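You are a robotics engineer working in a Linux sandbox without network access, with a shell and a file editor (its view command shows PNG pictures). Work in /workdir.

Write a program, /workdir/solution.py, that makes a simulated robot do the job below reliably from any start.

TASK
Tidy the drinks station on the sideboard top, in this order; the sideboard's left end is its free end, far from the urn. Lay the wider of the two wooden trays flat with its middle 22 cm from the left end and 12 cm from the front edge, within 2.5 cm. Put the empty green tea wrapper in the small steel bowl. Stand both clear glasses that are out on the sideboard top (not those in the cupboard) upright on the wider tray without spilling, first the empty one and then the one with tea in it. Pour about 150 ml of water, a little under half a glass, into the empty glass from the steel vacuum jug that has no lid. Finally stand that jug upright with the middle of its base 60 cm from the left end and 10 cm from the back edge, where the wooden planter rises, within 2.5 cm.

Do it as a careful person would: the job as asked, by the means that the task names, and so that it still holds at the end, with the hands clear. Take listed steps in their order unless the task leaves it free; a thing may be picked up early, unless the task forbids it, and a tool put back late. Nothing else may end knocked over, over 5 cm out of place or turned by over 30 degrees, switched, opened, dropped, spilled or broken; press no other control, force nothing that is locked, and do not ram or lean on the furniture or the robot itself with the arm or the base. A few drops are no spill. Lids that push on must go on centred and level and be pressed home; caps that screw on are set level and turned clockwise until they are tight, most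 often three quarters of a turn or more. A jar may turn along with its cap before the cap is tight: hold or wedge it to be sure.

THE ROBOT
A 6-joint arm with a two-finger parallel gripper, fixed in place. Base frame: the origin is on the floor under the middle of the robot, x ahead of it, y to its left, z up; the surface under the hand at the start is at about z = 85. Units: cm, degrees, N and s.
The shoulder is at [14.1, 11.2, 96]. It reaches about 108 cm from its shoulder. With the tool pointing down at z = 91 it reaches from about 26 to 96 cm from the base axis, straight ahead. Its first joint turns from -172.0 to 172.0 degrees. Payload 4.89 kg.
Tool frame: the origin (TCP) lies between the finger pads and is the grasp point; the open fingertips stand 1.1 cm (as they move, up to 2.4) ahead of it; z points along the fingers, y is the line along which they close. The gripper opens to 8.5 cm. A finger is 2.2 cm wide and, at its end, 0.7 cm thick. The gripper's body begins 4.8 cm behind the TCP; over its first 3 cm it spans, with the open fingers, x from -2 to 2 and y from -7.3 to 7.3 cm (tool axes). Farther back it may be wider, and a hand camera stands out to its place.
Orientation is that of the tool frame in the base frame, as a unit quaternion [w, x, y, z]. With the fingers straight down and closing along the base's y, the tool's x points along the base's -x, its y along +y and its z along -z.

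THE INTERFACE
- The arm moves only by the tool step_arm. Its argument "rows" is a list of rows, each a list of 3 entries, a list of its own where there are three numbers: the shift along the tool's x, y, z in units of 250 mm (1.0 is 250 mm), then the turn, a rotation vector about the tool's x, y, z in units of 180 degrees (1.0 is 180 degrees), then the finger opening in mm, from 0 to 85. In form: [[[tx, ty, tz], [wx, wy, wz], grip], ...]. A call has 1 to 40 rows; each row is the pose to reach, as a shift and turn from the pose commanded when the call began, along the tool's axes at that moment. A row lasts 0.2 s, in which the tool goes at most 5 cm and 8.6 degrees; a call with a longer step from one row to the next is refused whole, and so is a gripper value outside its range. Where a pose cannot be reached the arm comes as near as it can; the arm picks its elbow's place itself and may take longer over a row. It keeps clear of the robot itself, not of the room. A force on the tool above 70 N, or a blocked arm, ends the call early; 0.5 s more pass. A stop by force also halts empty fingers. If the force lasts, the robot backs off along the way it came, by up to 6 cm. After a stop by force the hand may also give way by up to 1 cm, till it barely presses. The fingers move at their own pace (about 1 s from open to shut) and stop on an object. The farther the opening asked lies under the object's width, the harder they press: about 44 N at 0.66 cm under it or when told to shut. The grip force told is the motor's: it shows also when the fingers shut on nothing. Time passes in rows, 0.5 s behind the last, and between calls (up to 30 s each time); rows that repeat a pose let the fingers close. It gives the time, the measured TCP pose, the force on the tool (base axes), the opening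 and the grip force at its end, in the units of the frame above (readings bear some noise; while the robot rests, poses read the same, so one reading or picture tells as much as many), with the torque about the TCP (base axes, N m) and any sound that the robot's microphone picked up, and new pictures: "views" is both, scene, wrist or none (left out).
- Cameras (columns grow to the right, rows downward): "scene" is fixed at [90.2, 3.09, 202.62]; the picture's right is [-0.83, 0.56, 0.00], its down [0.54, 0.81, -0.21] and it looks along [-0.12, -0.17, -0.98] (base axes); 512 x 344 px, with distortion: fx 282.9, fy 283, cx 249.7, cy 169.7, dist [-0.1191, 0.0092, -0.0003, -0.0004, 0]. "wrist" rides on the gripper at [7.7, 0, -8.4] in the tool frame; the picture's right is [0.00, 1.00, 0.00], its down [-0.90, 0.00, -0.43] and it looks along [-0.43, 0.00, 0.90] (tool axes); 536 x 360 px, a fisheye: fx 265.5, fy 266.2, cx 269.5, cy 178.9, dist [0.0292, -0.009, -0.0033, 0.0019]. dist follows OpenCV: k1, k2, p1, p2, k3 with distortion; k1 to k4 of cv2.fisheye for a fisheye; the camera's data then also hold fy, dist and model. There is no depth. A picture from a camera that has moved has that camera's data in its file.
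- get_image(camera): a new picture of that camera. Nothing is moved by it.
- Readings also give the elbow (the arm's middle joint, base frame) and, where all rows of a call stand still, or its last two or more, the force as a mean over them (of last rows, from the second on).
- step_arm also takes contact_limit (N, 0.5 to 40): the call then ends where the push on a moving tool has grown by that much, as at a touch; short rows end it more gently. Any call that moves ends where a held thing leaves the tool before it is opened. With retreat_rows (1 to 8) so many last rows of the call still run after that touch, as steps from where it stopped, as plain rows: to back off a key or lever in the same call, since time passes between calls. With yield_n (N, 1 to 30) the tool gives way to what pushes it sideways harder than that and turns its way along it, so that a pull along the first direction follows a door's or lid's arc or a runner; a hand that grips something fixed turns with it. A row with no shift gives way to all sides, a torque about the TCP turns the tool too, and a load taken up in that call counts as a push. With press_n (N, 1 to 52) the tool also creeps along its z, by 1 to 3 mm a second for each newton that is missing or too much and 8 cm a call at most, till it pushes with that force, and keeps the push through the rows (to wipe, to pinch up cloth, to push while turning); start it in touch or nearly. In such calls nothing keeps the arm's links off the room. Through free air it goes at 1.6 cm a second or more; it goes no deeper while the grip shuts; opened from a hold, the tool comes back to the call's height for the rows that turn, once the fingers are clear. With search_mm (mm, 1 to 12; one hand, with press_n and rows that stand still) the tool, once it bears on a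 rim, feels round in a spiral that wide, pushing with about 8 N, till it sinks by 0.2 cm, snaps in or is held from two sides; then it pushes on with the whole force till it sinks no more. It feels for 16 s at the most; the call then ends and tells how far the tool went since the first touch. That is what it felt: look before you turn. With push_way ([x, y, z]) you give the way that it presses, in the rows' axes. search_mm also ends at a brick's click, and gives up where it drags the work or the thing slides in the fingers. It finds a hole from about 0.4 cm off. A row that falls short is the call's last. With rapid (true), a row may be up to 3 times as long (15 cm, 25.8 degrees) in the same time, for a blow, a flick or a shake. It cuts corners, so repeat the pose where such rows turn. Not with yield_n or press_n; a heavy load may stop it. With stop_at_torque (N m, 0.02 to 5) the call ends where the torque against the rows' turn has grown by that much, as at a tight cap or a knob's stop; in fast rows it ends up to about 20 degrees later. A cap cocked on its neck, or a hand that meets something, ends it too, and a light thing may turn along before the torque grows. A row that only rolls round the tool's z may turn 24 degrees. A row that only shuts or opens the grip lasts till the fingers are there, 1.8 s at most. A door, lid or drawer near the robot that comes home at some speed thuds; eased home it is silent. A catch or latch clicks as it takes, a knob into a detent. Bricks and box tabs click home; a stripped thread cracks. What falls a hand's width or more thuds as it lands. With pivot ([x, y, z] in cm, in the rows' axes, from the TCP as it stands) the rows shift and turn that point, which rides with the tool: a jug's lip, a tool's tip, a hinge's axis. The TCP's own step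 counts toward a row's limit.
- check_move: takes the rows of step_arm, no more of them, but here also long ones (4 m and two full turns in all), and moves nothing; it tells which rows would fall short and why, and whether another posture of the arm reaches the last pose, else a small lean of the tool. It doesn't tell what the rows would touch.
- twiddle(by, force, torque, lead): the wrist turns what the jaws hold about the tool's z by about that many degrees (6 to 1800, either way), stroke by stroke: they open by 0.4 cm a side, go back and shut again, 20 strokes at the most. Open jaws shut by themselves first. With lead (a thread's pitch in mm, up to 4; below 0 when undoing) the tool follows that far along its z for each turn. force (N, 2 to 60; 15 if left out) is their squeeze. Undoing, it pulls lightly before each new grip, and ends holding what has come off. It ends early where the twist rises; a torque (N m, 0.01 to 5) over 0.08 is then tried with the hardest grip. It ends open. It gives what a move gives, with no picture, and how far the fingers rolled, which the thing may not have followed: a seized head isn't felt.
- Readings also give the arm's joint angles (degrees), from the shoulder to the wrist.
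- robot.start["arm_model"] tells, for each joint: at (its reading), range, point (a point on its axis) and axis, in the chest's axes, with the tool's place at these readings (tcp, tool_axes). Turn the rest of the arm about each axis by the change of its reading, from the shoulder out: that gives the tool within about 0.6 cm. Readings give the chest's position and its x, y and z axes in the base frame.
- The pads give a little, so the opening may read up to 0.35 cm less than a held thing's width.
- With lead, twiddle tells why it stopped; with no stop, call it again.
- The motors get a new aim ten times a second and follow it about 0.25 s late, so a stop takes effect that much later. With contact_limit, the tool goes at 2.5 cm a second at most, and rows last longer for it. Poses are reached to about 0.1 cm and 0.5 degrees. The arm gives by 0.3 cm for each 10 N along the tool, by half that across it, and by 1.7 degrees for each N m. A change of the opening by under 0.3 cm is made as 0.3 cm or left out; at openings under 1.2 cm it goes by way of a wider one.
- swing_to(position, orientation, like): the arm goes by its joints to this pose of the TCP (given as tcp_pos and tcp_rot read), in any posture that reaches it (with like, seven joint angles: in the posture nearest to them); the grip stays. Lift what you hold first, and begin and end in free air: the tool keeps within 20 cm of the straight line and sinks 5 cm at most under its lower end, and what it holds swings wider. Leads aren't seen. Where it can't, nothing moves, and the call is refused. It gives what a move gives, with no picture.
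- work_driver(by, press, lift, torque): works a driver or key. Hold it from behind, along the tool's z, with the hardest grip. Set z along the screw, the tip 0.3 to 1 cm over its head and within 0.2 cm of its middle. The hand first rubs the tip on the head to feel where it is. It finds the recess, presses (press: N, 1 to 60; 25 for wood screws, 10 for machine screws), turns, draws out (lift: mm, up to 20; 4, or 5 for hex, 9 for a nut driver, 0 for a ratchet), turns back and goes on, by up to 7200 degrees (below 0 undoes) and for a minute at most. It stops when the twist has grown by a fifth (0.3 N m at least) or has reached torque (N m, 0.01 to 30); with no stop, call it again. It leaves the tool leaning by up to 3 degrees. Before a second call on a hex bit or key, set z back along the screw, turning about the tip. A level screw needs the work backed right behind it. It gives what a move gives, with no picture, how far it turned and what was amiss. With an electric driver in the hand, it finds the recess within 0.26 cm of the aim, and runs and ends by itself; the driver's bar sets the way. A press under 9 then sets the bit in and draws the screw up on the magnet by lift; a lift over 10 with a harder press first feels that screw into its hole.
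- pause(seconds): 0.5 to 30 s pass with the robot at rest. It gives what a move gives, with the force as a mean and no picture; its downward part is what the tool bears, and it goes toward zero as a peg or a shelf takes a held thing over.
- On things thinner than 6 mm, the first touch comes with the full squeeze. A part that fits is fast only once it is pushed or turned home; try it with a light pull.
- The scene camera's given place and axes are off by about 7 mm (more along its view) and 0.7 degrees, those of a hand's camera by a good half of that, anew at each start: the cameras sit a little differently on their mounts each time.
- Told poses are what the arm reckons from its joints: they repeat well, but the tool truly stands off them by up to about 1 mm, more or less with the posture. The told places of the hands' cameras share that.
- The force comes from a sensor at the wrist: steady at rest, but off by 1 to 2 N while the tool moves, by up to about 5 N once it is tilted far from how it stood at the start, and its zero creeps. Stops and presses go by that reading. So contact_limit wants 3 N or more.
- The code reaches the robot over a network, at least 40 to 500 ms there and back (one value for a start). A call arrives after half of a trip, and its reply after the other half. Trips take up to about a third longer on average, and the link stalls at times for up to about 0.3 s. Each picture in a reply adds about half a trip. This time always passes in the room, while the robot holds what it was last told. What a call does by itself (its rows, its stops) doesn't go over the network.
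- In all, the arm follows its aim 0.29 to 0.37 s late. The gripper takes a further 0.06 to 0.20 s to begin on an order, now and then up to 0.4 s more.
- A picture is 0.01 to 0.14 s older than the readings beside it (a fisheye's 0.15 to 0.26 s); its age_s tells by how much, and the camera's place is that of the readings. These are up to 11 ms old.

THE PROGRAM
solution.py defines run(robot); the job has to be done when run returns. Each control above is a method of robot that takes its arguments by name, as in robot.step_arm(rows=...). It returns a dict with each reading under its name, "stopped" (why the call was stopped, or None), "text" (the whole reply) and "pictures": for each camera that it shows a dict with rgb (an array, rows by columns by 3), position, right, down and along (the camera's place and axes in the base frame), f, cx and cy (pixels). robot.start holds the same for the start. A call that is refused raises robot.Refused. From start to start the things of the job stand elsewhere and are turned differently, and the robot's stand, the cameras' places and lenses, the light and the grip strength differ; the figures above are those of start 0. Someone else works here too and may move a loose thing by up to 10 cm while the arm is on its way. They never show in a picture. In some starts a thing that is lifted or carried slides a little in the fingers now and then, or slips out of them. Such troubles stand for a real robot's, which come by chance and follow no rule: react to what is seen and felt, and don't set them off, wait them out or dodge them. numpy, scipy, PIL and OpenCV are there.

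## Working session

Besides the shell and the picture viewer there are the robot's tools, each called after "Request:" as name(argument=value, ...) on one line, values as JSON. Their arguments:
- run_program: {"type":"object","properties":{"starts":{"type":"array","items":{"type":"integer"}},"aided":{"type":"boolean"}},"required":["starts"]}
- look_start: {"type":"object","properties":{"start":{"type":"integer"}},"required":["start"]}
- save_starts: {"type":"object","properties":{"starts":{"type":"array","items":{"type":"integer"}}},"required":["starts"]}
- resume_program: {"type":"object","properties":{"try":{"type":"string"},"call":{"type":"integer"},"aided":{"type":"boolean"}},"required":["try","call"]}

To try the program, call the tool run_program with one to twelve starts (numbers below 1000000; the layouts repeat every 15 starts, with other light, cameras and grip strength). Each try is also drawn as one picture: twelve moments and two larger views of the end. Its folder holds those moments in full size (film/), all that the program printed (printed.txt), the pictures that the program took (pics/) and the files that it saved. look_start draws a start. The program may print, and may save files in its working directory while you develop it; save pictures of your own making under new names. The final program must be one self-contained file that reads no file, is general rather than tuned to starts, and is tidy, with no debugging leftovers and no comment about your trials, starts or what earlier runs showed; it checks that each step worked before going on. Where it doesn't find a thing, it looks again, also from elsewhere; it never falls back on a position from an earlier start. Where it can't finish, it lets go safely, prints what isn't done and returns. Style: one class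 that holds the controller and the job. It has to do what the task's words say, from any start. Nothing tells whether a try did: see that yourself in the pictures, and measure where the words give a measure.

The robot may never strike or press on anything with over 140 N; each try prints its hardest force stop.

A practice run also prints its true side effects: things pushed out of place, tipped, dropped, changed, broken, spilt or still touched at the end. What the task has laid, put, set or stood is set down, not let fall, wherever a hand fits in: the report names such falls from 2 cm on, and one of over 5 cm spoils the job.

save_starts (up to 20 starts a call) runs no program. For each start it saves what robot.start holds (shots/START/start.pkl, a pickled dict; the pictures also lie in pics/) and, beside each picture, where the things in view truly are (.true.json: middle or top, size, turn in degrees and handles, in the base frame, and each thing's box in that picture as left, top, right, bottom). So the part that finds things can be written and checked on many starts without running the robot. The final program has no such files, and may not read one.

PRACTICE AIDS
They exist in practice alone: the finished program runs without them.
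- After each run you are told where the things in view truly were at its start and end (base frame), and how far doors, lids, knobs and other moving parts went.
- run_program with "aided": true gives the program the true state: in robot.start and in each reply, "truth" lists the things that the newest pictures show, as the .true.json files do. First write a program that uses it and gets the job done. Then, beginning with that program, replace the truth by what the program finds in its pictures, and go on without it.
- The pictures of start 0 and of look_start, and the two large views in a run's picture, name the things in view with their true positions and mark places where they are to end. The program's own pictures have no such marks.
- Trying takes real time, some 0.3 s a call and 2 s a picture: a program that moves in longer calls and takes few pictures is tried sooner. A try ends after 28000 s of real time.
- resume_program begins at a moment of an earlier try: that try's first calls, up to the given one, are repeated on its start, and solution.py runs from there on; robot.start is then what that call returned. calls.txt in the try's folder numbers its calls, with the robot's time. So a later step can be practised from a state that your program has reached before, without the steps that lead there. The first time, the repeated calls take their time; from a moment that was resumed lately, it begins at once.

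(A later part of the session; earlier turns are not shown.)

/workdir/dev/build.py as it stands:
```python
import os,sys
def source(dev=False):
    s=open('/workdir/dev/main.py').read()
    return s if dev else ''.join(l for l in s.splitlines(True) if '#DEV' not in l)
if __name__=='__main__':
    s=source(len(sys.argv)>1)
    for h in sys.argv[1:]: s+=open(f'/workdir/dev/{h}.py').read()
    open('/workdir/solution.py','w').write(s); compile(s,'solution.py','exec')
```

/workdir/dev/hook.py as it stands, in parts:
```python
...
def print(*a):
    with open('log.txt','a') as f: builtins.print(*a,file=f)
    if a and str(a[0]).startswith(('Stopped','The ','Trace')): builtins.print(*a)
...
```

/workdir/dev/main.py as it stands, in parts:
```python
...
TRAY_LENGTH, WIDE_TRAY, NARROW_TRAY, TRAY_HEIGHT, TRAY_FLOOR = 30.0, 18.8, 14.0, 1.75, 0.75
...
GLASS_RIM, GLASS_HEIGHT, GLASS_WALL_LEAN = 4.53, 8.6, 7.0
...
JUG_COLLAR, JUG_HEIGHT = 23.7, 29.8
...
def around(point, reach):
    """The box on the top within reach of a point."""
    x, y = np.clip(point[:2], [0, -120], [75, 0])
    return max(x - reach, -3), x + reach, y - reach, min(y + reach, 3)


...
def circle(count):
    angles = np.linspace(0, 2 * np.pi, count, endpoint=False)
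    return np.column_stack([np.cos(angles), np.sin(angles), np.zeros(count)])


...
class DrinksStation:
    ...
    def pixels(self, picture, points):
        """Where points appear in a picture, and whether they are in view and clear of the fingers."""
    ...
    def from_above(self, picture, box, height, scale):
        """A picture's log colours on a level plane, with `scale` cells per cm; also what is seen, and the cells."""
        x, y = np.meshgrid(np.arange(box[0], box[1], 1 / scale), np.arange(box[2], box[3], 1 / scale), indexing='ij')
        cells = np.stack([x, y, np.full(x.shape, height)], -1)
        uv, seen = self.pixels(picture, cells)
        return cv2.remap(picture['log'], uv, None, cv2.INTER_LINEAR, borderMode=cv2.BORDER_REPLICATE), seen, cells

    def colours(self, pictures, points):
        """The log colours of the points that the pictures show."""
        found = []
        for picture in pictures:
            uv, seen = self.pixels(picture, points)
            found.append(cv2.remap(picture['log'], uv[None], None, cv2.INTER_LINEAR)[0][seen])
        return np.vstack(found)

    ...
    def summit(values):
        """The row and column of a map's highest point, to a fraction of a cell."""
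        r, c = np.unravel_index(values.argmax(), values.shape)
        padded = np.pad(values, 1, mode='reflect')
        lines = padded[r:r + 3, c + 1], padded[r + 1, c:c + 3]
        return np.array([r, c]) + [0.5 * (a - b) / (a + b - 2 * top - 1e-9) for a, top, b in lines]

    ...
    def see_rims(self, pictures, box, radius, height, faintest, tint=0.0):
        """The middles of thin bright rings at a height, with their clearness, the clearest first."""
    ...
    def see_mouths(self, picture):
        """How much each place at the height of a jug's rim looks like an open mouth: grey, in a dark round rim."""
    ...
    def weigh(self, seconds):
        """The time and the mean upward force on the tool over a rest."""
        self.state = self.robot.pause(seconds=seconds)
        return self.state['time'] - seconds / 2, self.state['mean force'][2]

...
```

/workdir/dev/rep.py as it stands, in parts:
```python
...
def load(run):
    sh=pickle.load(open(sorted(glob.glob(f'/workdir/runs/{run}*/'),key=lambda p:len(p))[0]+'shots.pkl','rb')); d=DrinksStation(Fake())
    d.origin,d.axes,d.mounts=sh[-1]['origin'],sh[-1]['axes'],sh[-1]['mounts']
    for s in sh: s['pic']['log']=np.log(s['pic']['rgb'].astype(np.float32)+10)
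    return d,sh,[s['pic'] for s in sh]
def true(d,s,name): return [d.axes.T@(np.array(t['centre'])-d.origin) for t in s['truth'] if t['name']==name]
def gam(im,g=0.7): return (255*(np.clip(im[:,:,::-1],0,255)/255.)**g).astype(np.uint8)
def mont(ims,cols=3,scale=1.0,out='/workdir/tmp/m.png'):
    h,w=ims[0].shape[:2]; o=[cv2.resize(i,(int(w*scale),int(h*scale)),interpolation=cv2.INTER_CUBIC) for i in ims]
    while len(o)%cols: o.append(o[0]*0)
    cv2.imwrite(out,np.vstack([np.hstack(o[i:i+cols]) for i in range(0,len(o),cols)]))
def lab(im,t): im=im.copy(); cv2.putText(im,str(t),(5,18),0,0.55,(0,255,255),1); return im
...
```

```bash
cd /workdir; for r in 017_start5 017_start7; do sed -n '/^depth/,$p' runs/$r/log.txt | cut -c1-150 | awk '/POUR/{ if ($8>6 || $8<-6 || $4!=last) print; last=$4; next} {print}' | sed 's/errH.*true/true/'; done
```

```text
depth 74.71
 244.6 see wide tray 45 3 [ 12.63 -21.95] -92 err 0.10
 244.6 see empty glass 45 3 [ 13.71 -15.24] 0 err 0.10
 256.6 jug [48, 49, 50] [67.74 -8.75  0.  ] hd -13 tilt 0.0 m 1.11 errC [ 0.31 -0.1   0.  ] true tilt 0
 264.7 jug [51, 52] [67.55 -8.73 -0.  ] hd -13 tilt 0.0 m 1.24 errC [ 0.12 -0.09 -0.  ] true tilt 0
 269.2 jug [53, 54] [67.61 -8.68  0.  ] hd -13 tilt 0.0 m 1.24 errC [ 0.18 -0.05  0.  ] true tilt 0
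 277.5 shut 1.47 33.0
 280.4 jug [55, 56] [65.36 -8.8   1.59] hd -13 tilt 6.6 m 1.50 errC [ 0.27 -0.13  0.54] true tilt 6
 280.4 WEIGHT 11.35 1.72
 287.1 jug [57, 58] [32.75 -9.85  0.86] hd -100 tilt 3.3 m 1.37 errC [ 0.28 -0.3   0.36] true tilt 2
 292.9 jug [59, 60] [16.78 15.82 -2.77] hd -95 tilt 44.5 m 1.35 errC [ 0.34 -0.58  0.32] true tilt 43
 295.5 jug [61, 62] [15.73 15.16  2.54] hd -95 tilt 58.6 m 1.32 errC [ 0.25 -0.53  0.11] true tilt 57
 301.4 POUR hand 68.0 jug 68.3 total 0.0 rate 0.0 lip [ 0.33  2.09 10.92]
 301.4 jug [63, 64] [15.84 16.85  5.22] hd -94 tilt 68.2 m 1.37 errC [ 0.36 -0.4   0.01] true tilt 66
 307.1 POUR hand 70.5 jug 70.9 total 26.7 rate 10.6 lip [ 0.12  2.03 10.76]
 308.8 POUR hand 70.5 jug 70.9 total 19.5 rate 4.5 lip [ 0.12  2.03 10.75]
 308.8 jug [65, 66] [15.76 16.69  6.71] hd -94 tilt 70.8 m 1.40 errC [ 0.49 -0.39 -0.09] true tilt 68
 310.8 POUR hand 70.5 jug 70.8 total 21.6 rate 0.6 lip [ 0.1   2.07 10.77]
 315.4 POUR hand 72.0 jug 71.8 total 20.3 rate -0.8 lip [ 0.28  1.86 10.93]
 315.4 jug [67, 68] [15.69 16.42  7.02] hd -94 tilt 70.5 m 1.37 errC [ 0.38 -0.42 -0.11] true tilt 69
 317.4 POUR hand 72.0 jug 70.5 total 24.1 rate 0.4 lip [ 0.09  1.82 11.24]
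 321.2 POUR hand 73.5 jug 72.2 total 26.5 rate 0.8 lip [ 0.11  1.99 10.87]
 321.2 jug [69, 70] [15.99 16.65  7.5 ] hd -94 tilt 72.1 m 1.38 errC [ 0.36 -0.38 -0.11] true tilt 71
 323.2 POUR hand 73.5 jug 72.1 total 18.9 rate -1.3 lip [ 0.27  1.95 10.88]
 326.9 POUR hand 75.0 jug 73.8 total 21.1 rate 1.5 lip [ 0.16  1.99 10.84]
 326.9 jug [71, 72] [15.83 16.74  8.27] hd -94 tilt 73.6 m 1.36 errC [ 0.36 -0.45 -0.08] true tilt 73
 328.9 POUR hand 75.0 jug 73.6 total 14.4 rate -0.7 lip [-0.09  1.98 10.89]
 332.6 POUR hand 76.5 jug 75.4 total 9.8 rate -1.5 lip [ 0.21  2.05 10.75]
 332.6 jug [73, 74] [16.01 16.88  9.1 ] hd -93 tilt 75.5 m 1.42 errC [ 0.44 -0.42 -0.11] true tilt 74
 334.7 POUR hand 76.5 jug 75.5 total 13.7 rate 0.1 lip [ 0.56  2.   10.71]
 338.4 POUR hand 78.0 jug 76.5 total 2.3 rate -4.5 lip [ 0.24  1.98 10.84]
 338.4 jug [75, 76] [15.77 16.84  9.74] hd -94 tilt 76.2 m 1.40 errC [ 0.36 -0.42 -0.03] true tilt 75
 344.3 POUR hand 80.5 jug 78.7 total 4.0 rate 1.5 lip [ 0.03  1.98 10.92]
 344.3 jug [77, 78] [16.18 16.79 10.94] hd -95 tilt 78.5 m 1.38 errC [ 0.32 -0.38 -0.12] true tilt 78
 350.2 POUR hand 83.0 jug 81.0 total -2.0 rate -0.8 lip [ 0.17  1.89 10.92]
 350.2 jug [79, 80] [16.55 16.68 12.21] hd -95 tilt 81.0 m 1.39 errC [ 0.23 -0.49 -0.06] true tilt 80
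 356.1 POUR hand 85.5 jug 83.8 total -2.0 rate -0.8 lip [ 0.31  2.07 10.8 ]
 356.1 jug [81, 82] [16.59 16.87 13.62] hd -93 tilt 84.1 m 1.44 errC [ 0.48 -0.35 -0.14] true tilt 83
 361.9 POUR hand 88.0 jug 86.5 total 26.7 rate 10.6 lip [ 0.1   1.99 10.86]
 363.5 POUR hand 88.0 jug 86.5 total 19.8 rate 4.7 lip [ 0.1   1.99 10.86]
 363.5 jug [83, 84] [15.58 16.52 14.96] hd -93 tilt 86.3 m 1.40 errC [ 0.53 -0.43 -0.14] true tilt 85
 365.5 POUR hand 88.0 jug 86.3 total 24.9 rate 1.5 lip [ 0.12  1.89 10.9 ]
 369.2 POUR hand 89.5 jug 87.9 total 26.6 rate 0.0 lip [ 0.12  2.08 10.82]
 369.2 jug [85, 86] [15.64 16.59 15.68] hd -93 tilt 87.6 m 1.43 errC [ 0.53 -0.33 -0.18] true tilt 87
 371.2 POUR hand 89.5 jug 87.6 total 28.0 rate 0.3 lip [ 0.18  2.06 10.9 ]
 374.9 POUR hand 91.0 jug 89.0 total 30.3 rate 0.8 lip [ 0.27  1.95 10.83]
 374.9 jug [87, 88] [15.62 16.43 16.34] hd -93 tilt 89.1 m 1.34 errC [ 0.53 -0.35 -0.19] true tilt 88
 376.9 POUR hand 91.0 jug 89.1 total 32.5 rate 0.9 lip [ 0.18  2.03 10.83]
 380.6 POUR hand 92.5 jug 90.5 total 62.2 rate 11.3 lip [ 0.14  2.   10.89]
 382.2 POUR hand 92.5 jug 90.5 total 73.5 rate 9.6 lip [ 0.14  2.   10.89]
 383.9 POUR hand 92.5 jug 90.5 total 80.6 rate 6.2 lip [ 0.15  2.02 10.87]
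 385.5 POUR hand 92.5 jug 90.5 total 84.7 rate 3.4 lip [ 0.15  2.02 10.87]
 385.5 jug [89, 90] [15.64 16.27 17.12] hd -93 tilt 90.5 m 1.34 errC [ 0.47 -0.27 -0.18] true tilt 90
 387.5 POUR hand 92.5 jug 90.5 total 88.8 rate 2.3 lip [ 0.09  2.03 10.86]
 391.2 POUR hand 93.4 jug 91.5 total 112.4 rate 8.3 lip [ 0.16  2.06 10.88]
 392.8 POUR hand 93.4 jug 91.5 total 125.7 rate 8.3 lip [ 0.16  2.06 10.88]
 394.4 POUR hand 93.4 jug 91.5 total 132.8 rate 6.4 lip [ 0.16  2.06 10.88]
 396.1 POUR hand 93.4 jug 91.5 total 142.0 rate 5.0 lip [ 0.16  2.06 10.88]
 406.1 jug [91, 92] [ 32.34 -10.94   1.4 ] hd -95 tilt 2.0 m 1.40 errC [ 0.51 -0.37  0.32] true tilt 2
 414.1 jug [93, 94] [ 61.21 -50.79   1.56] hd -86 tilt 1.6 m 1.40 errC [ 0.36 -0.29  0.37] true tilt 1
 417.7 jug [95, 96] [ 64.47 -59.97   1.13] hd -87 tilt 0.2 m 1.33 errC [ 0.3  -0.25  0.13] true tilt 1
 423.0    stop [ 64.89 -49.22  19.65] w 1.6 F [2.0, -0.5, -7.4] stopped in row 9: the force on the tool changed by as m
 446.3 jug [97, 98, 99] [ 64.28 -59.66  -0.01] hd 95 tilt 0.0 m 1.10 errC [ 0.13 -4.44 -0.01] true tilt 0
 454.3 jug [100, 101, 102] [ 64.33 -59.59  -0.  ] hd 95 tilt 0.0 m 1.06 errC [ 0.17 -4.37 -0.  ] true tilt 0
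 466.5 jug [103, 104, 105] [ 64.31 -59.62  -0.  ] hd 96 tilt 0.0 m 1.08 errC [ 0.17 -4.4  -0.  ] true tilt 0
Stopped: the jug without a lid is not found. Not done: standing the jug in its place
end  488.2
depth 74.61
 235.3 see wide tray 42 3 [ 12.47 -21.85] 88 err 0.04
 235.3 see empty glass 42 3 [ 12.77 -14.77] 0 err 0.10
 247.6 jug [45, 46, 47] [67.84 -8.98  0.  ] hd -13 tilt 0.0 m 1.19 errC [0.3  0.12 0.  ] true tilt 0
 256.0 jug [48, 49] [67.73 -8.92  0.  ] hd -13 tilt 0.0 m 1.38 errC [0.19 0.18 0.  ] true tilt 0
 260.7 jug [50, 51] [67.65 -8.95  0.  ] hd -13 tilt 0.0 m 1.36 errC [0.11 0.15 0.  ] true tilt 0
 269.4 shut 1.48 22.1
 273.2 jug [52, 53] [64.9  -8.58  1.3 ] hd -11 tilt 8.0 m 1.40 errC [0.14 0.11 0.47] true tilt 7
 273.2 WEIGHT 10.50 1.85
 280.9 jug [54, 55] [32.25 -9.35  0.53] hd -93 tilt 5.2 m 1.24 errC [ 0.33 -0.16  0.05] true tilt 4
 287.3 jug [56, 57] [14.05 16.01 -2.7 ] hd -95 tilt 45.3 m 1.27 errC [ 0.01 -0.32  0.26] true tilt 44
 290.2 jug [58, 59] [15.3  15.58  2.62] hd -97 tilt 58.6 m 1.32 errC [-0.06 -0.26  0.08] true tilt 57
 295.4 POUR hand 68.0 jug 68.4 total -1.4 rate -0.8 lip [ 0.21  2.01 10.85]
 295.4 jug [60, 61] [15.99 16.99  5.62] hd -96 tilt 69.1 m 1.34 errC [-0.02 -0.12 -0.1 ] true tilt 66
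 301.9 POUR hand 70.5 jug 71.3 total 0.0 rate 0.0 lip [ 0.31  1.9  10.85]
 301.9 jug [62, 63] [16.08 16.96  6.95] hd -96 tilt 71.0 m 1.34 errC [ 0.02 -0.09 -0.1 ] true tilt 69
 308.4 POUR hand 73.0 jug 73.7 total -6.0 rate -2.1 lip [ 0.14  1.97 10.84]
 308.4 jug [64, 65] [16.16 17.09  8.32] hd -97 tilt 73.6 m 1.30 errC [-0.01 -0.14 -0.05] true tilt 71
 310.7 POUR hand 73.0 jug 73.6 total -8.3 rate -1.6 lip [-0.24  1.99 10.92]
 314.8 POUR hand 75.5 jug 76.4 total 3.9 rate 1.4 lip [ 0.13  2.09 10.72]
 314.8 jug [66, 67] [16.36 17.36  9.44] hd -95 tilt 76.4 m 1.33 errC [ 0.02 -0.19 -0.09] true tilt 74
 321.0 POUR hand 78.0 jug 78.5 total 15.1 rate 5.6 lip [ 0.18  1.97 10.94]
 322.7 POUR hand 78.0 jug 78.5 total 11.2 rate 2.5 lip [ 0.18  1.97 10.94]
 322.7 jug [68, 69] [15.36 17.12 10.51] hd -95 tilt 77.2 m 1.38 errC [-0.13 -0.2  -0.11] true tilt 76
 325.1 POUR hand 78.0 jug 77.2 total 11.2 rate 0.0 lip [-0.21  1.83 11.25]
 329.1 POUR hand 79.5 jug 78.5 total 18.9 rate 2.8 lip [ 0.1   1.93 10.91]
 329.1 jug [70, 71] [15.73 17.21 10.82] hd -96 tilt 78.2 m 1.33 errC [-0.22 -0.21 -0.15] true tilt 77
 331.5 POUR hand 79.5 jug 78.2 total 9.6 rate -0.5 lip [-0.11  1.93 11.04]
 336.4 POUR hand 82.0 jug 81.5 total 0.0 rate 0.0 lip [ 0.28  2.12 10.73]
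 336.4 jug [72, 73] [16.08 17.57 12.58] hd -95 tilt 83.1 m 1.33 errC [ 0.01 -0.04 -0.21] true tilt 80
 342.8 POUR hand 84.5 jug 84.5 total -5.9 rate -2.1 lip [ 0.16  1.87 10.97]
 342.8 jug [74, 75] [15.34 16.83 13.81] hd -95 tilt 83.5 m 1.41 errC [-0.09 -0.11 -0.19] true tilt 81
 345.1 POUR hand 84.5 jug 83.5 total -6.8 rate -1.3 lip [-0.2   1.63 11.22]
 349.2 POUR hand 87.0 jug 86.8 total 3.9 rate 1.4 lip [ 0.19  2.01 10.81]
 349.2 jug [76, 77] [15.62 16.54 14.57] hd -94 tilt 84.3 m 1.40 errC [-0.06 -0.27 -0.14] true tilt 83
 355.6 POUR hand 89.5 jug 86.7 total -1.9 rate -0.7 lip [ 0.14  2.02 10.83]
 355.6 jug [78, 79] [15.52 16.84 14.7 ] hd -94 tilt 85.3 m 1.43 errC [ 0.04 -0.33 -0.06] true tilt 85
 361.9 POUR hand 92.0 jug 87.1 total -5.5 rate -2.0 lip [ 0.23  1.93 10.96]
 361.9 jug [80, 81] [15.12 16.8  15.17] hd -93 tilt 86.2 m 1.42 errC [ 0.02 -0.33 -0.11] true tilt 86
 364.3 POUR hand 92.0 jug 86.2 total -8.0 rate -1.5 lip [ 0.32  1.7  11.19]
 368.4 POUR hand 94.5 jug 89.8 total -8.2 rate -3.0 lip [ 0.14  2.15 10.72]
 368.4 jug [82, 83] [15.14 16.69 16.22] hd -93 tilt 88.8 m 1.38 errC [ 0.06 -0.27 -0.13] true tilt 88
 375.0 POUR hand 97.0 jug 90.3 total 11.5 rate 4.2 lip [ 0.27  1.88 10.93]
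 375.0 jug [84, 85] [14.74 16.61 16.85] hd -92 tilt 89.8 m 1.36 errC [ 0.12 -0.2  -0.16] true tilt 89
 377.4 POUR hand 97.0 jug 89.8 total 21.7 rate 4.2 lip [ 0.46  1.79 10.99]
 381.2 POUR hand 98.5 jug 91.7 total 71.0 rate 16.9 lip [ 0.05  2.03 10.84]
 382.9 POUR hand 98.5 jug 91.7 total 82.6 rate 12.9 lip [ 0.05  2.03 10.85]
 384.6 POUR hand 98.5 jug 91.7 total 96.9 rate 9.0 lip [ 0.05  2.03 10.85]
 386.3 POUR hand 98.5 jug 91.7 total 107.1 rate 7.2 lip [ 0.05  2.03 10.85]
 388.0 POUR hand 98.5 jug 91.7 total 113.2 rate 4.8 lip [ 0.05  2.03 10.85]
 388.0 jug [86, 87] [14.5  16.59 17.64] hd -92 tilt 91.4 m 1.47 errC [ 0.09 -0.28 -0.19] true tilt 91
 390.2 POUR hand 98.5 jug 91.5 total 119.3 rate 3.1 lip [ 0.26  1.97 10.93]
 394.2 POUR hand 99.1 jug 92.3 total 142.5 rate 7.0 lip [ 0.05  2.09 10.79]
 405.4 jug [88, 89] [ 32.51 -11.45   0.23] hd -99 tilt 3.2 m 1.24 errC [ 0.33 -0.21 -0.08] true tilt 3
 413.8 jug [90, 91] [ 60.91 -50.76   1.15] hd -92 tilt 1.6 m 1.27 errC [ 0.36 -0.67  0.51] true tilt 5
 417.7 jug [92, 93] [ 64.64 -60.67   1.76] hd -91 tilt 1.4 m 1.30 errC [ 0.64 -1.1   1.  ] true tilt 6
 422.8    stop [ 65.78 -49.35  20.06] w 1.76 F [-2.4, -2.5, -8.5] stopped in row 4: the force on the tool changed by as m
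 448.9 jug [94, 95, 96] [ 64.34 -59.41  -0.  ] hd -101 tilt 0.0 m 1.30 errC [-0.01 -0.02 -0.  ] true tilt 0
The drinks station is tidy.
end  471.6
```

```bash
cd /workdir && cat > /tmp/a.py <<'E'
exec(open('dev/rep.py').read().split("if __name__=='__main__':\n    d,")[0])
ims=[]
for r in ('017_start5','017_start7'):
    d,sh,P=load(r); ims+=[lab(gam(p['rgb']),r) for p in P[-3:]]
mont(ims,3,0.9)
for r in ('017_start5','017_start7'):
    W=np.loadtxt(f'runs/{r}/weigh.txt')
    last=None
    for w in W:
        if last is None or abs(w[3]-last)>0.2: print('\n%.1f:'%w[3],end=' ')
        last=w[3]; print('%.2f'%w[2]+('*' if w[1]==0.5 else ''),end=' ')
    print()
E
python /tmp/a.py
```

```text
-0.0: 0.32* -11.03* 
68.1: -12.06* -12.06 -12.07 
70.8: -11.85* -11.71 -11.71 -11.69 
71.7: -11.85* -11.86 -11.84 
73.4: -11.64* -11.63 -11.68 
75.0: -11.99* -11.97 -12.01 
76.9: -11.73* -11.75 -11.73 
77.9: -11.78* -11.84 -11.84 
80.4: -11.70* -11.68 -11.70 
82.8: -11.92* -11.93 -11.94 
85.6: -12.11* -12.12 -12.07 
88.0: -11.77* -11.63 -11.63 -11.58 
89.7: -11.83* -11.83 -11.82 
91.0: -11.48* -11.47 -11.45 
92.4: -11.43* -11.28 -11.15 -11.08 -11.04 -11.00 
93.5: -10.83* -10.72 -10.59 -10.52 -10.43 
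-1.4: -7.82* -1.95* 

-0.3: -1.28* -11.78* 
68.1: -12.72* -12.73 -12.73 
70.3: -13.01* -13.01 -13.03 
73.0: -12.75* -12.78 -12.81 
75.9: -12.62* -12.60 -12.62 
77.9: -13.14* -13.06 -13.06 -13.06 
79.2: -12.83* -12.79 -12.84 
82.5: -12.73* -12.73 -12.74 
84.0: -13.41* -13.44 -13.46 
87.3: -13.13* -13.11 -13.16 
89.6: -13.03* -13.04 -13.01 
91.5: -13.06* -13.09 -13.12 
95.1: -13.04* -13.08 -13.06 
96.6: -13.26* -13.20 -13.10 
98.5: -12.81* -12.57 -12.41 -12.27 -12.17 -12.11 -12.05 
99.4: -11.98* -11.88 
-2.5: -8.69* 
-2.8: -6.10* -4.17* 
```

View /workdir/tmp/m.png

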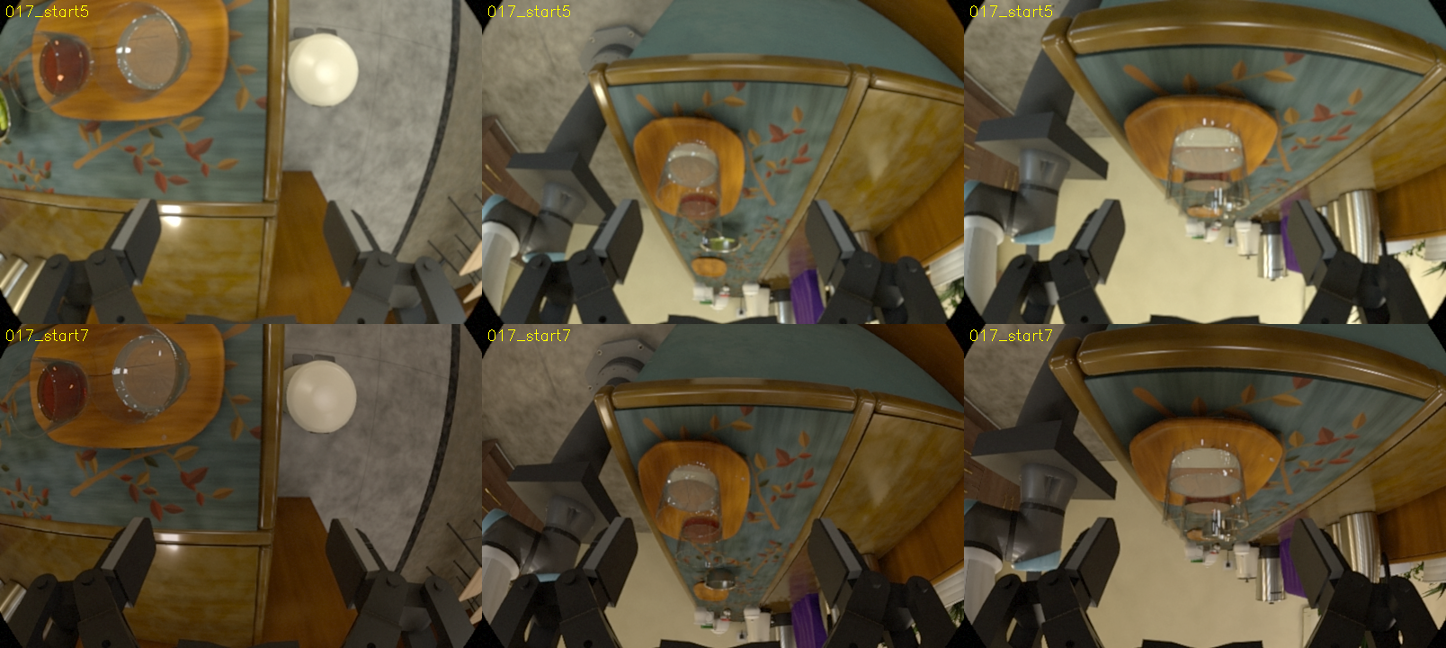

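```bash
cd /workdir && cat > dev/level.py <<'E'
exec(open('dev/rep.py').read().split("if __name__=='__main__':\n    d,")[0])
def rad(z): return np.interp(z,[0,8.6],[3.45,4.5])
def crop(d,p,g,size=400,half=6.5):
    """virtual pinhole view centred on the glass"""
    eye=d.eye(p)[0]; c=g+4*Z; a=(c-eye)/np.linalg.norm(c-eye); r=np.cross(a,Z); r/=np.linalg.norm(r); dn=np.cross(a,r)
    u=np.linspace(-half,half,size); pts=c+u[None,:,None]*r+u[:,None,None]*dn
    uv,_=d.pixels(p,pts); im=gam(cv2.remap(p['rgb'],uv,None,cv2.INTER_CUBIC),0.8).copy()
    def px(q):
        v=q-eye; v=v*((c-eye)@a)/(v@a)[...,None]+eye-c
        return np.stack([v@r,v@dn],-1)/half*size/2+size/2
    return im,px,r,a
if __name__=='__main__':
    ims=[]
    for run in sys.argv[1:]:
        d,sh,P=load(run)
        for k in (-2,-1):
            g=min(true(d,sh[k],'glass'),key=lambda c:-c[1]); g[2]=0.8
            im,px,r,a=crop(d,P[k],g,500)
            n=-a*[1,1,0]; n/=np.linalg.norm(n)
            for z in range(0,9):
                for w in (r,-r):
                    q=px(np.array([g+z*Z+w*(rad(z)+0.3),g+z*Z+w*(rad(z)+0.8)])).astype(int); cv2.line(im,tuple(q[0]),tuple(q[1]),(0,255,0),1)
                cv2.putText(im,str(z),tuple(q[1]-[14,-4]),0,0.45,(0,255,255),1)
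                q=px(np.array([g+z*Z+n*(rad(z)-.2)+r*0.2,g+z*Z+n*(rad(z)-.2)-r*0.2])).astype(int); cv2.line(im,tuple(q[0]),tuple(q[1]),(255,0,0),1)
            ims.append(lab(im,run))
    mont(ims,2)
E
python dev/level.py 017_start5 017_start7
```

```text
(no output)
```

View /workdir/tmp/m.png

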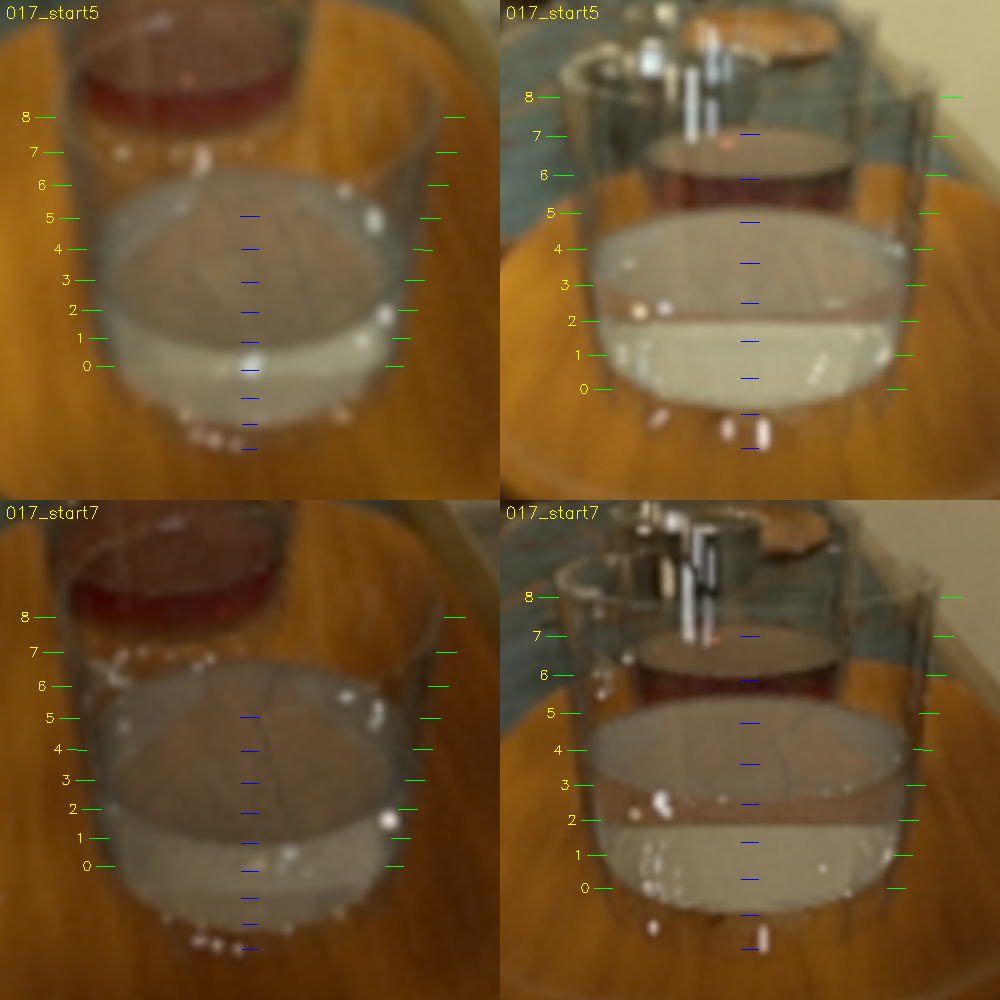

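```bash
cd /workdir && cat > /tmp/a.py <<'E'
exec(open('dev/level.py').read().split("if __name__=='__main__':\n    ims")[0])
def samp(d,p,pts):
    uv,_=d.pixels(p,pts); return np.stack([ndimage.map_coordinates(p['log'][...,c],[uv[...,1],uv[...,0]],order=1) for c in range(3)],-1)
ims=[]
for run in ('017_start5','017_start7'):
    d,sh,P=load(run)
    g=min(true(d,sh[-1],'glass'),key=lambda c:-c[1]); g[2]=0.8
    def score(q,top):
        s=0
        for p in P[-3:]:
            eye=d.eye(p)[0]; c=g+[q[0],q[1],q[2]]; C=circle(90); pts=c+C*q[3]
            ray=pts-eye; ray/=np.linalg.norm(ray,axis=1,keepdims=True)
            out=np.cross(np.cross(Z,C),ray); out/=np.linalg.norm(out,axis=1,keepdims=True); out*=np.sign((out*C).sum(1))[:,None]
            far=(ray*(C-0.12*Z)).sum(1)>0
            k=far if top else ~far
            e=(samp(d,p,pts-0.08*out)-samp(d,p,pts+0.08*out))@[-1,0,1]
            s+=np.clip(e,-.3,.3)[k].sum()
        return -s
    res=[]
    for top,z0,r0 in ((1,4,4.0),(0,1.1,3.6)):
        r=min((optimize.minimize(score,[0,0,z0+dz,r0],args=(top,),method='Nelder-Mead',options=dict(initial_simplex=np.array([0,0,z0+dz,r0])+np.vstack([np.zeros(4),0.15*np.eye(4)]))) for dz in (-.2,0,.2)),key=lambda r:r.fun)
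        print(run,top,r.x,r.fun); res.append(r.x)
    a,b=res; print('vol',np.pi*(a[2]-b[2])*(a[3]**2+a[3]*b[3]+b[3]**2)/3)
    for k in (-2,-1):
        im,px,r,_=crop(d,P[k],g,500)
        for q in res:
            for t in px(g+q[:3]+circle(40)*q[3]).astype(int): cv2.circle(im,tuple(t),1,(0,255,0),-1)
        ims.append(im[100:470])
mont(ims,2)
E
python /tmp/a.py
```

```text
017_start5 1 [0.05 0.12 3.93 4.28] -42.570114612579346
017_start5 0 [ 0.02 -0.12  1.45  4.09] -28.309134054183968
vol 136.3775204200795
017_start7 1 [0.06 0.28 4.33 4.27] -43.40067286491394
017_start7 0 [0.02 0.25 1.41 3.87] -29.226462364196784
vol 152.09468693251077
```

View /workdir/tmp/m.png

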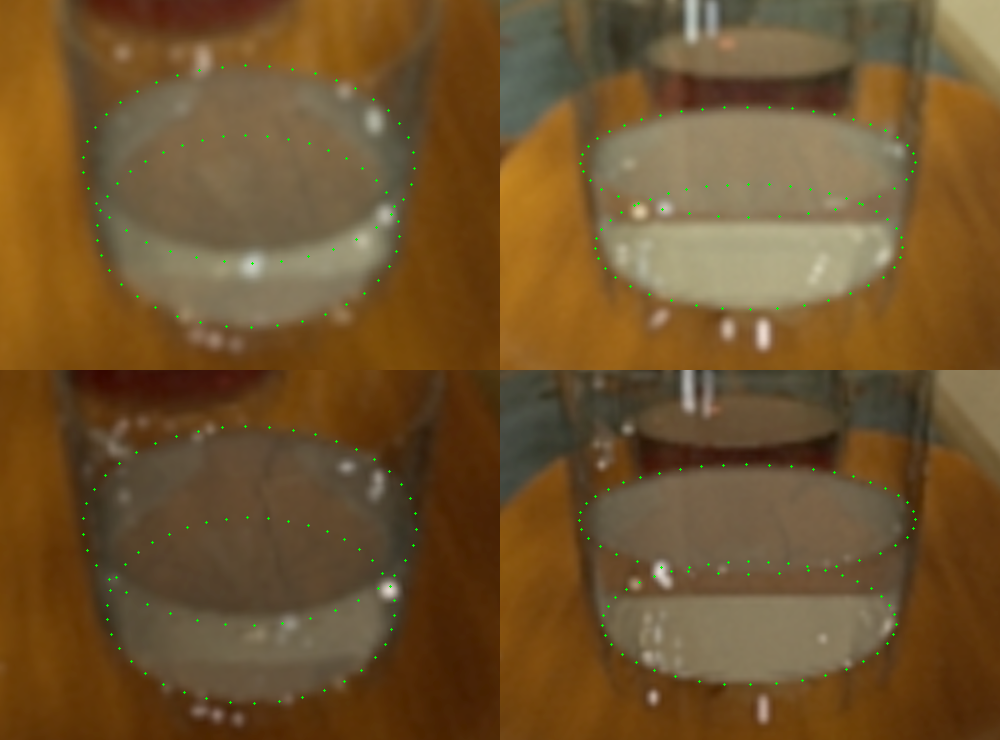

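```bash
cd /workdir && cat > /tmp/a.py <<'E'
exec(open('dev/rep.py').read().split("if __name__=='__main__':\n    d,")[0])
ims=[]
for run,ks in (('017_start5',(97,98,99)),('017_start7',(94,92,93))):
    d,sh,P=load(run); k=ks[0]
    d.state=dict(tcp_pos=d.origin+d.axes@sh[k]['pos'])
    s,c=d.see_mouths(P[k]); print(s.max(),c.reshape(-1,3)[s.argmax()])
    im,_,_=d.from_above(P[k],(45,85,-90,-30),JUG_HEIGHT,9)
    ims+=[cv2.resize(gam(np.exp(im)-10,0.6),(536,360))]+[cv2.resize(gam(P[j]['rgb']),(536,360)) for j in ks[1:]]
mont(ims,3,0.9)
E
python /tmp/a.py
```

```text
0.48379526 [ 63.67 -57.    29.8 ]
0.4570928 [ 64.  -58.   29.8]
```

View /workdir/tmp/m.png

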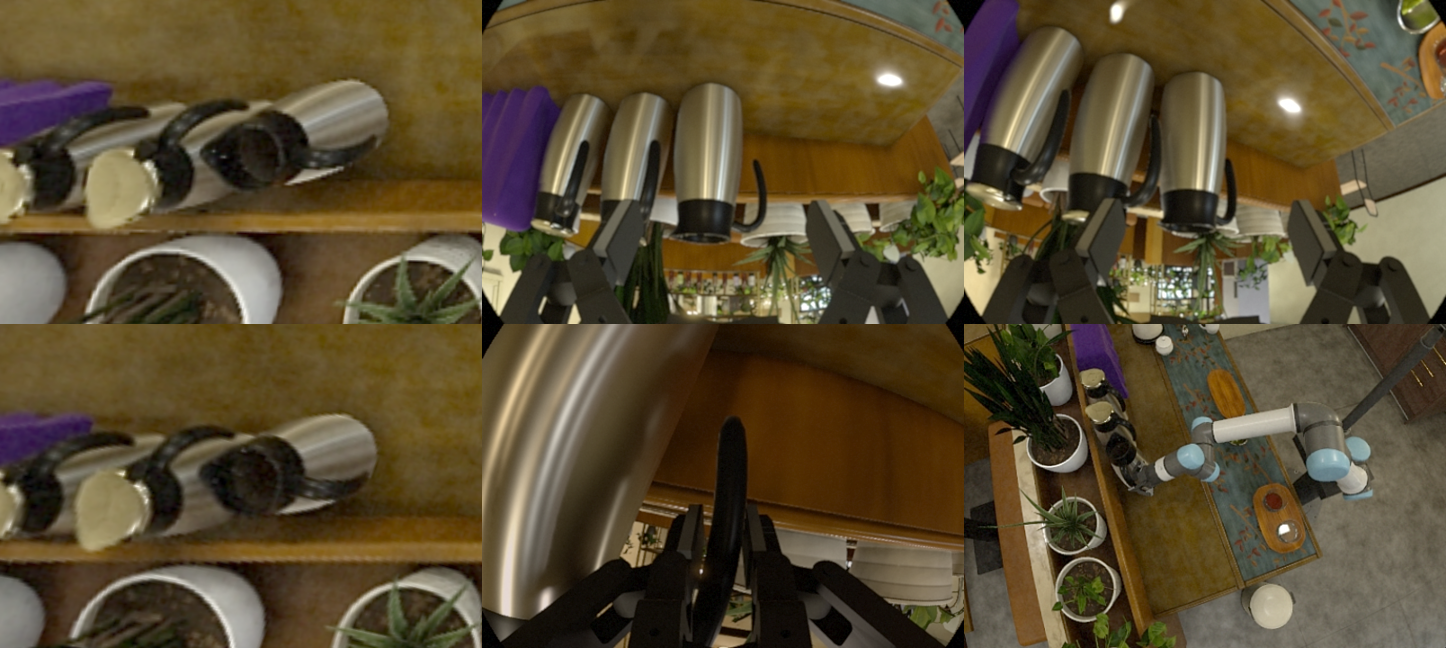

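```bash
cd /workdir && python - <<'E'
import json,glob
T=json.load(open('shots/5/pics/000_scene.true.json')); T=T if isinstance(T,list) else T['things']
for t in T:
    if 'top' in t or 'row' in t['name']: print(t)
E
grep -h "^origin" runs/01[4-7]*/log.txt
```

```text
{'name': 'sideboard top', 'top': [73.9, -57.5, 85.0], 'size': [196.0, 73.9], 'yaw': -90.0}
{'name': "jug row's left end", 'top': [103.0, -19.5, 85.0], 'size': [14.0, 15.0], 'yaw': -90.0}
origin [31.7  31.08 85.  ] slant -0.03 [0.2  0.08]
origin [36.77 40.99 85.  ] slant -0.13 [ 0.27 -0.01]
origin [36.77 40.99 85.  ] slant -0.13 [ 0.27 -0.01]
origin [31.61 36.14 85.  ] slant 0.13 [0.11 0.14]
```

```bash
cd /workdir && cat > /tmp/a.py <<'E'
exec(open('dev/rep.py').read().split("if __name__=='__main__':\n    d,")[0])
ims=[]
for run in ('016_start11','017_start5','017_start7'):
    d,sh,P=load(run)
    ks=[i for i,s in enumerate(sh) if s['holding']=='jug' and s['pic']['camera']=='scene'][:4]
    for k in ks:
        G=true(d,sh[-1],'glass'); g=max(G,key=lambda c:c[1])
        r=d.see_rims([P[k]],around(g,12),GLASS_RIM,GLASS_HEIGHT+TRAY_FLOOR,0.008,0.5)
        print(run,k,[(tuple((p-g)[:2].round(1)),round(float(c),2)) for p,c in r[:3]].__repr__().replace('np.float64',''))
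        im,_,_=d.from_above(P[k],(g[0]-14,g[0]+14,g[1]-20,g[1]+14),9.35,9); ims.append(lab(gam(np.exp(im)-10,0.7),k))
mont(ims,4)
E
python /tmp/a.py
```

```text
016_start11 53 [(((-0.1), (-0.0)), 0.65), (((5.2), (-7.0)), 0.37), (((5.7), (-3.4)), 0.3)]
016_start11 55 [(((2.2), (6.4)), 0.35), (((1.7), (-0.6)), 0.34), (((-6.3), (3.9)), 0.31)]
016_start11 57 [(((-0.1), (-0.1)), 0.71), (((-2.8), (10.8)), 0.33), (((11.5), (-5.8)), 0.26)]
016_start11 59 [(((-0.1), (-0.1)), 0.39), (((-7.5), (3.4)), 0.37), (((2.8), (-1.5)), 0.3)]
017_start5 56 [(((0.1), (-0.1)), 0.73), (((-5.3), (-7.5)), 0.3), (((1.6), (-12.0)), 0.29)]
017_start5 58 [(((0.1), (-0.2)), 0.39), (((1.7), (-12.0)), 0.31), (((3.6), (3.0)), 0.31)]
017_start5 60 [(((0.1), (-0.1)), 0.73), (((4.0), (2.8)), 0.32), (((-1.7), (2.4)), 0.31)]
017_start5 62 [(((0.1), (-0.2)), 0.53), (((1.7), (-12.0)), 0.34), (((-1.3), (6.5)), 0.31)]
017_start7 53 [(((-0.1), (0.2)), 0.79), (((5.2), (2.3)), 0.28), (((8.1), (-6.2)), 0.28)]
017_start7 55 [(((-0.0), (0.1)), 0.41), (((-3.4), (4.1)), 0.3), (((2.3), (-12.0)), 0.3)]
017_start7 57 [(((-0.0), (0.1)), 0.71), (((2.1), (2.9)), 0.29), (((8.2), (-6.5)), 0.28)]
017_start7 59 [(((-0.1), (-0.0)), 0.53), (((-4.2), (8.3)), 0.3), (((8.2), (-6.4)), 0.29)]
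```

View /workdir/tmp/m.png

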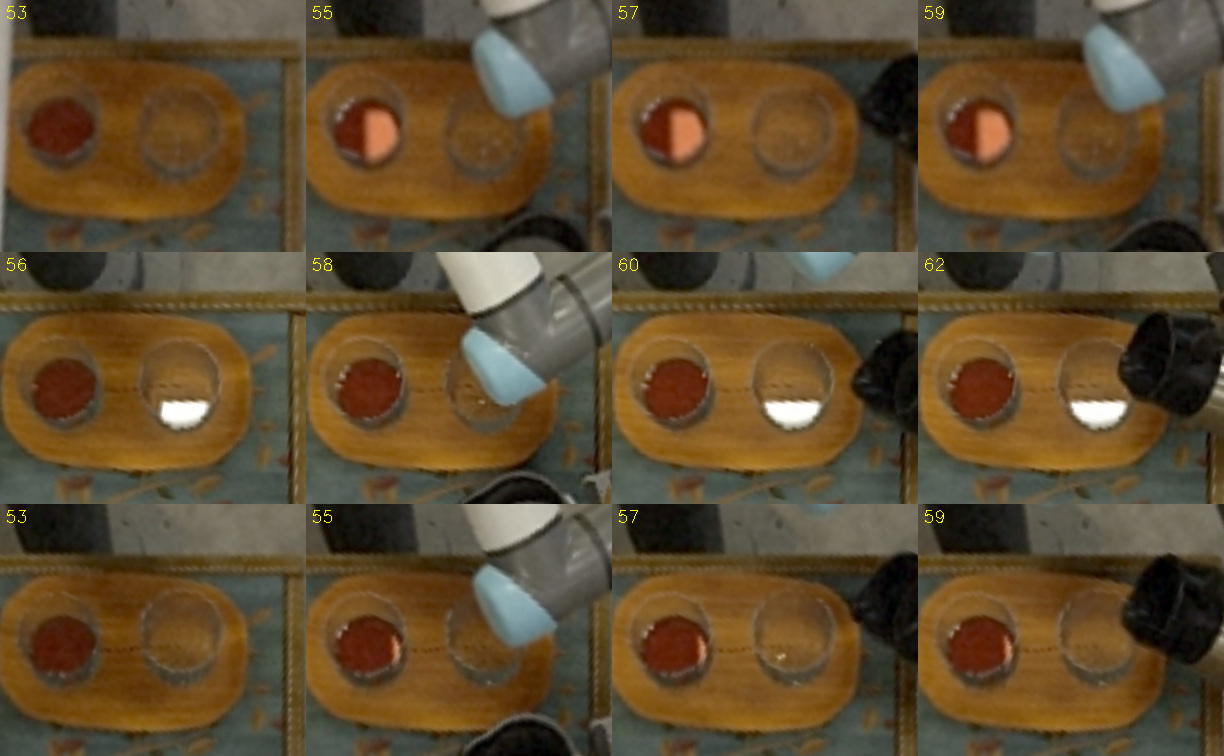

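```bash
cd /workdir && cat > /tmp/a.py <<'E'
exec(open('dev/rep.py').read().split("if __name__=='__main__':\n    d,")[0])
for run in ('017_start5','017_start7'):
    d,sh,P=load(run)
    for k in (-3,-2,-1):
        p=P[k]; g=max(true(d,sh[k],'glass'),key=lambda c:c[1]); g[2]=0.75
        r=d.see_rims([p],around(g,3),GLASS_RIM,GLASS_HEIGHT+TRAY_FLOOR,0.008,0.5)[0]
        away=g-d.eye(p)[0]; away[2]=0; away/=np.linalg.norm(away)
        far=circle(60)[circle(60)@away>0.5]
        L=np.arange(0.5,8,0.1)
        c=np.array([d.colours([p],g+far*np.interp(l,[1,4,8.6],[3.65,4.08,4.4])+l*Z).mean(0) for l in L])
        pale=c@[-1,0,1]; lin=np.exp(pale)
        dr=-ndimage.gaussian_filter1d(lin,1.5,order=1)
        print(run,k,'rim',(r[0]-g)[:2],round(r[1],2),'level %.2f drop %.3f'%(np.interp(d.summit(dr[None])[1],np.arange(len(L)),L),dr.max()),lin[::5])
E
python /tmp/a.py
```

```text
017_start5 -3 rim [-0.04 -0.2 ] 0.43 level 4.19 drop 0.065 [0.49 0.49 0.53 0.6  0.7  0.74 0.74 0.6  0.28 0.19 0.19 0.2  0.22 0.23 0.23]
017_start5 -2 rim [ 0.05 -0.22] 0.44 level 3.98 drop 0.053 [0.57 0.56 0.54 0.54 0.59 0.65 0.66 0.46 0.28 0.27 0.27 0.26 0.29 0.31 0.32]
017_start5 -1 rim [ 0.29 -1.45] 0.18 level 3.99 drop 0.058 [0.71 0.64 0.66 0.64 0.63 0.65 0.68 0.52 0.38 0.44 0.52 0.63 0.72 0.75 0.73]
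017_start7 -3 rim [-0.05 -0.03] 0.51 level 4.39 drop 0.070 [0.45 0.44 0.48 0.53 0.62 0.66 0.66 0.64 0.33 0.2  0.2  0.21 0.21 0.22 0.21]
017_start7 -2 rim [ 0.06 -0.05] 0.42 level 4.26 drop 0.054 [0.52 0.51 0.49 0.49 0.52 0.58 0.62 0.57 0.3  0.24 0.24 0.22 0.24 0.27 0.27]
017_start7 -1 rim [ 0.06 -0.4 ] 0.17 level 4.33 drop 0.065 [0.57 0.5  0.58 0.58 0.58 0.58 0.61 0.63 0.33 0.36 0.43 0.58 0.64 0.66 0.66]
```

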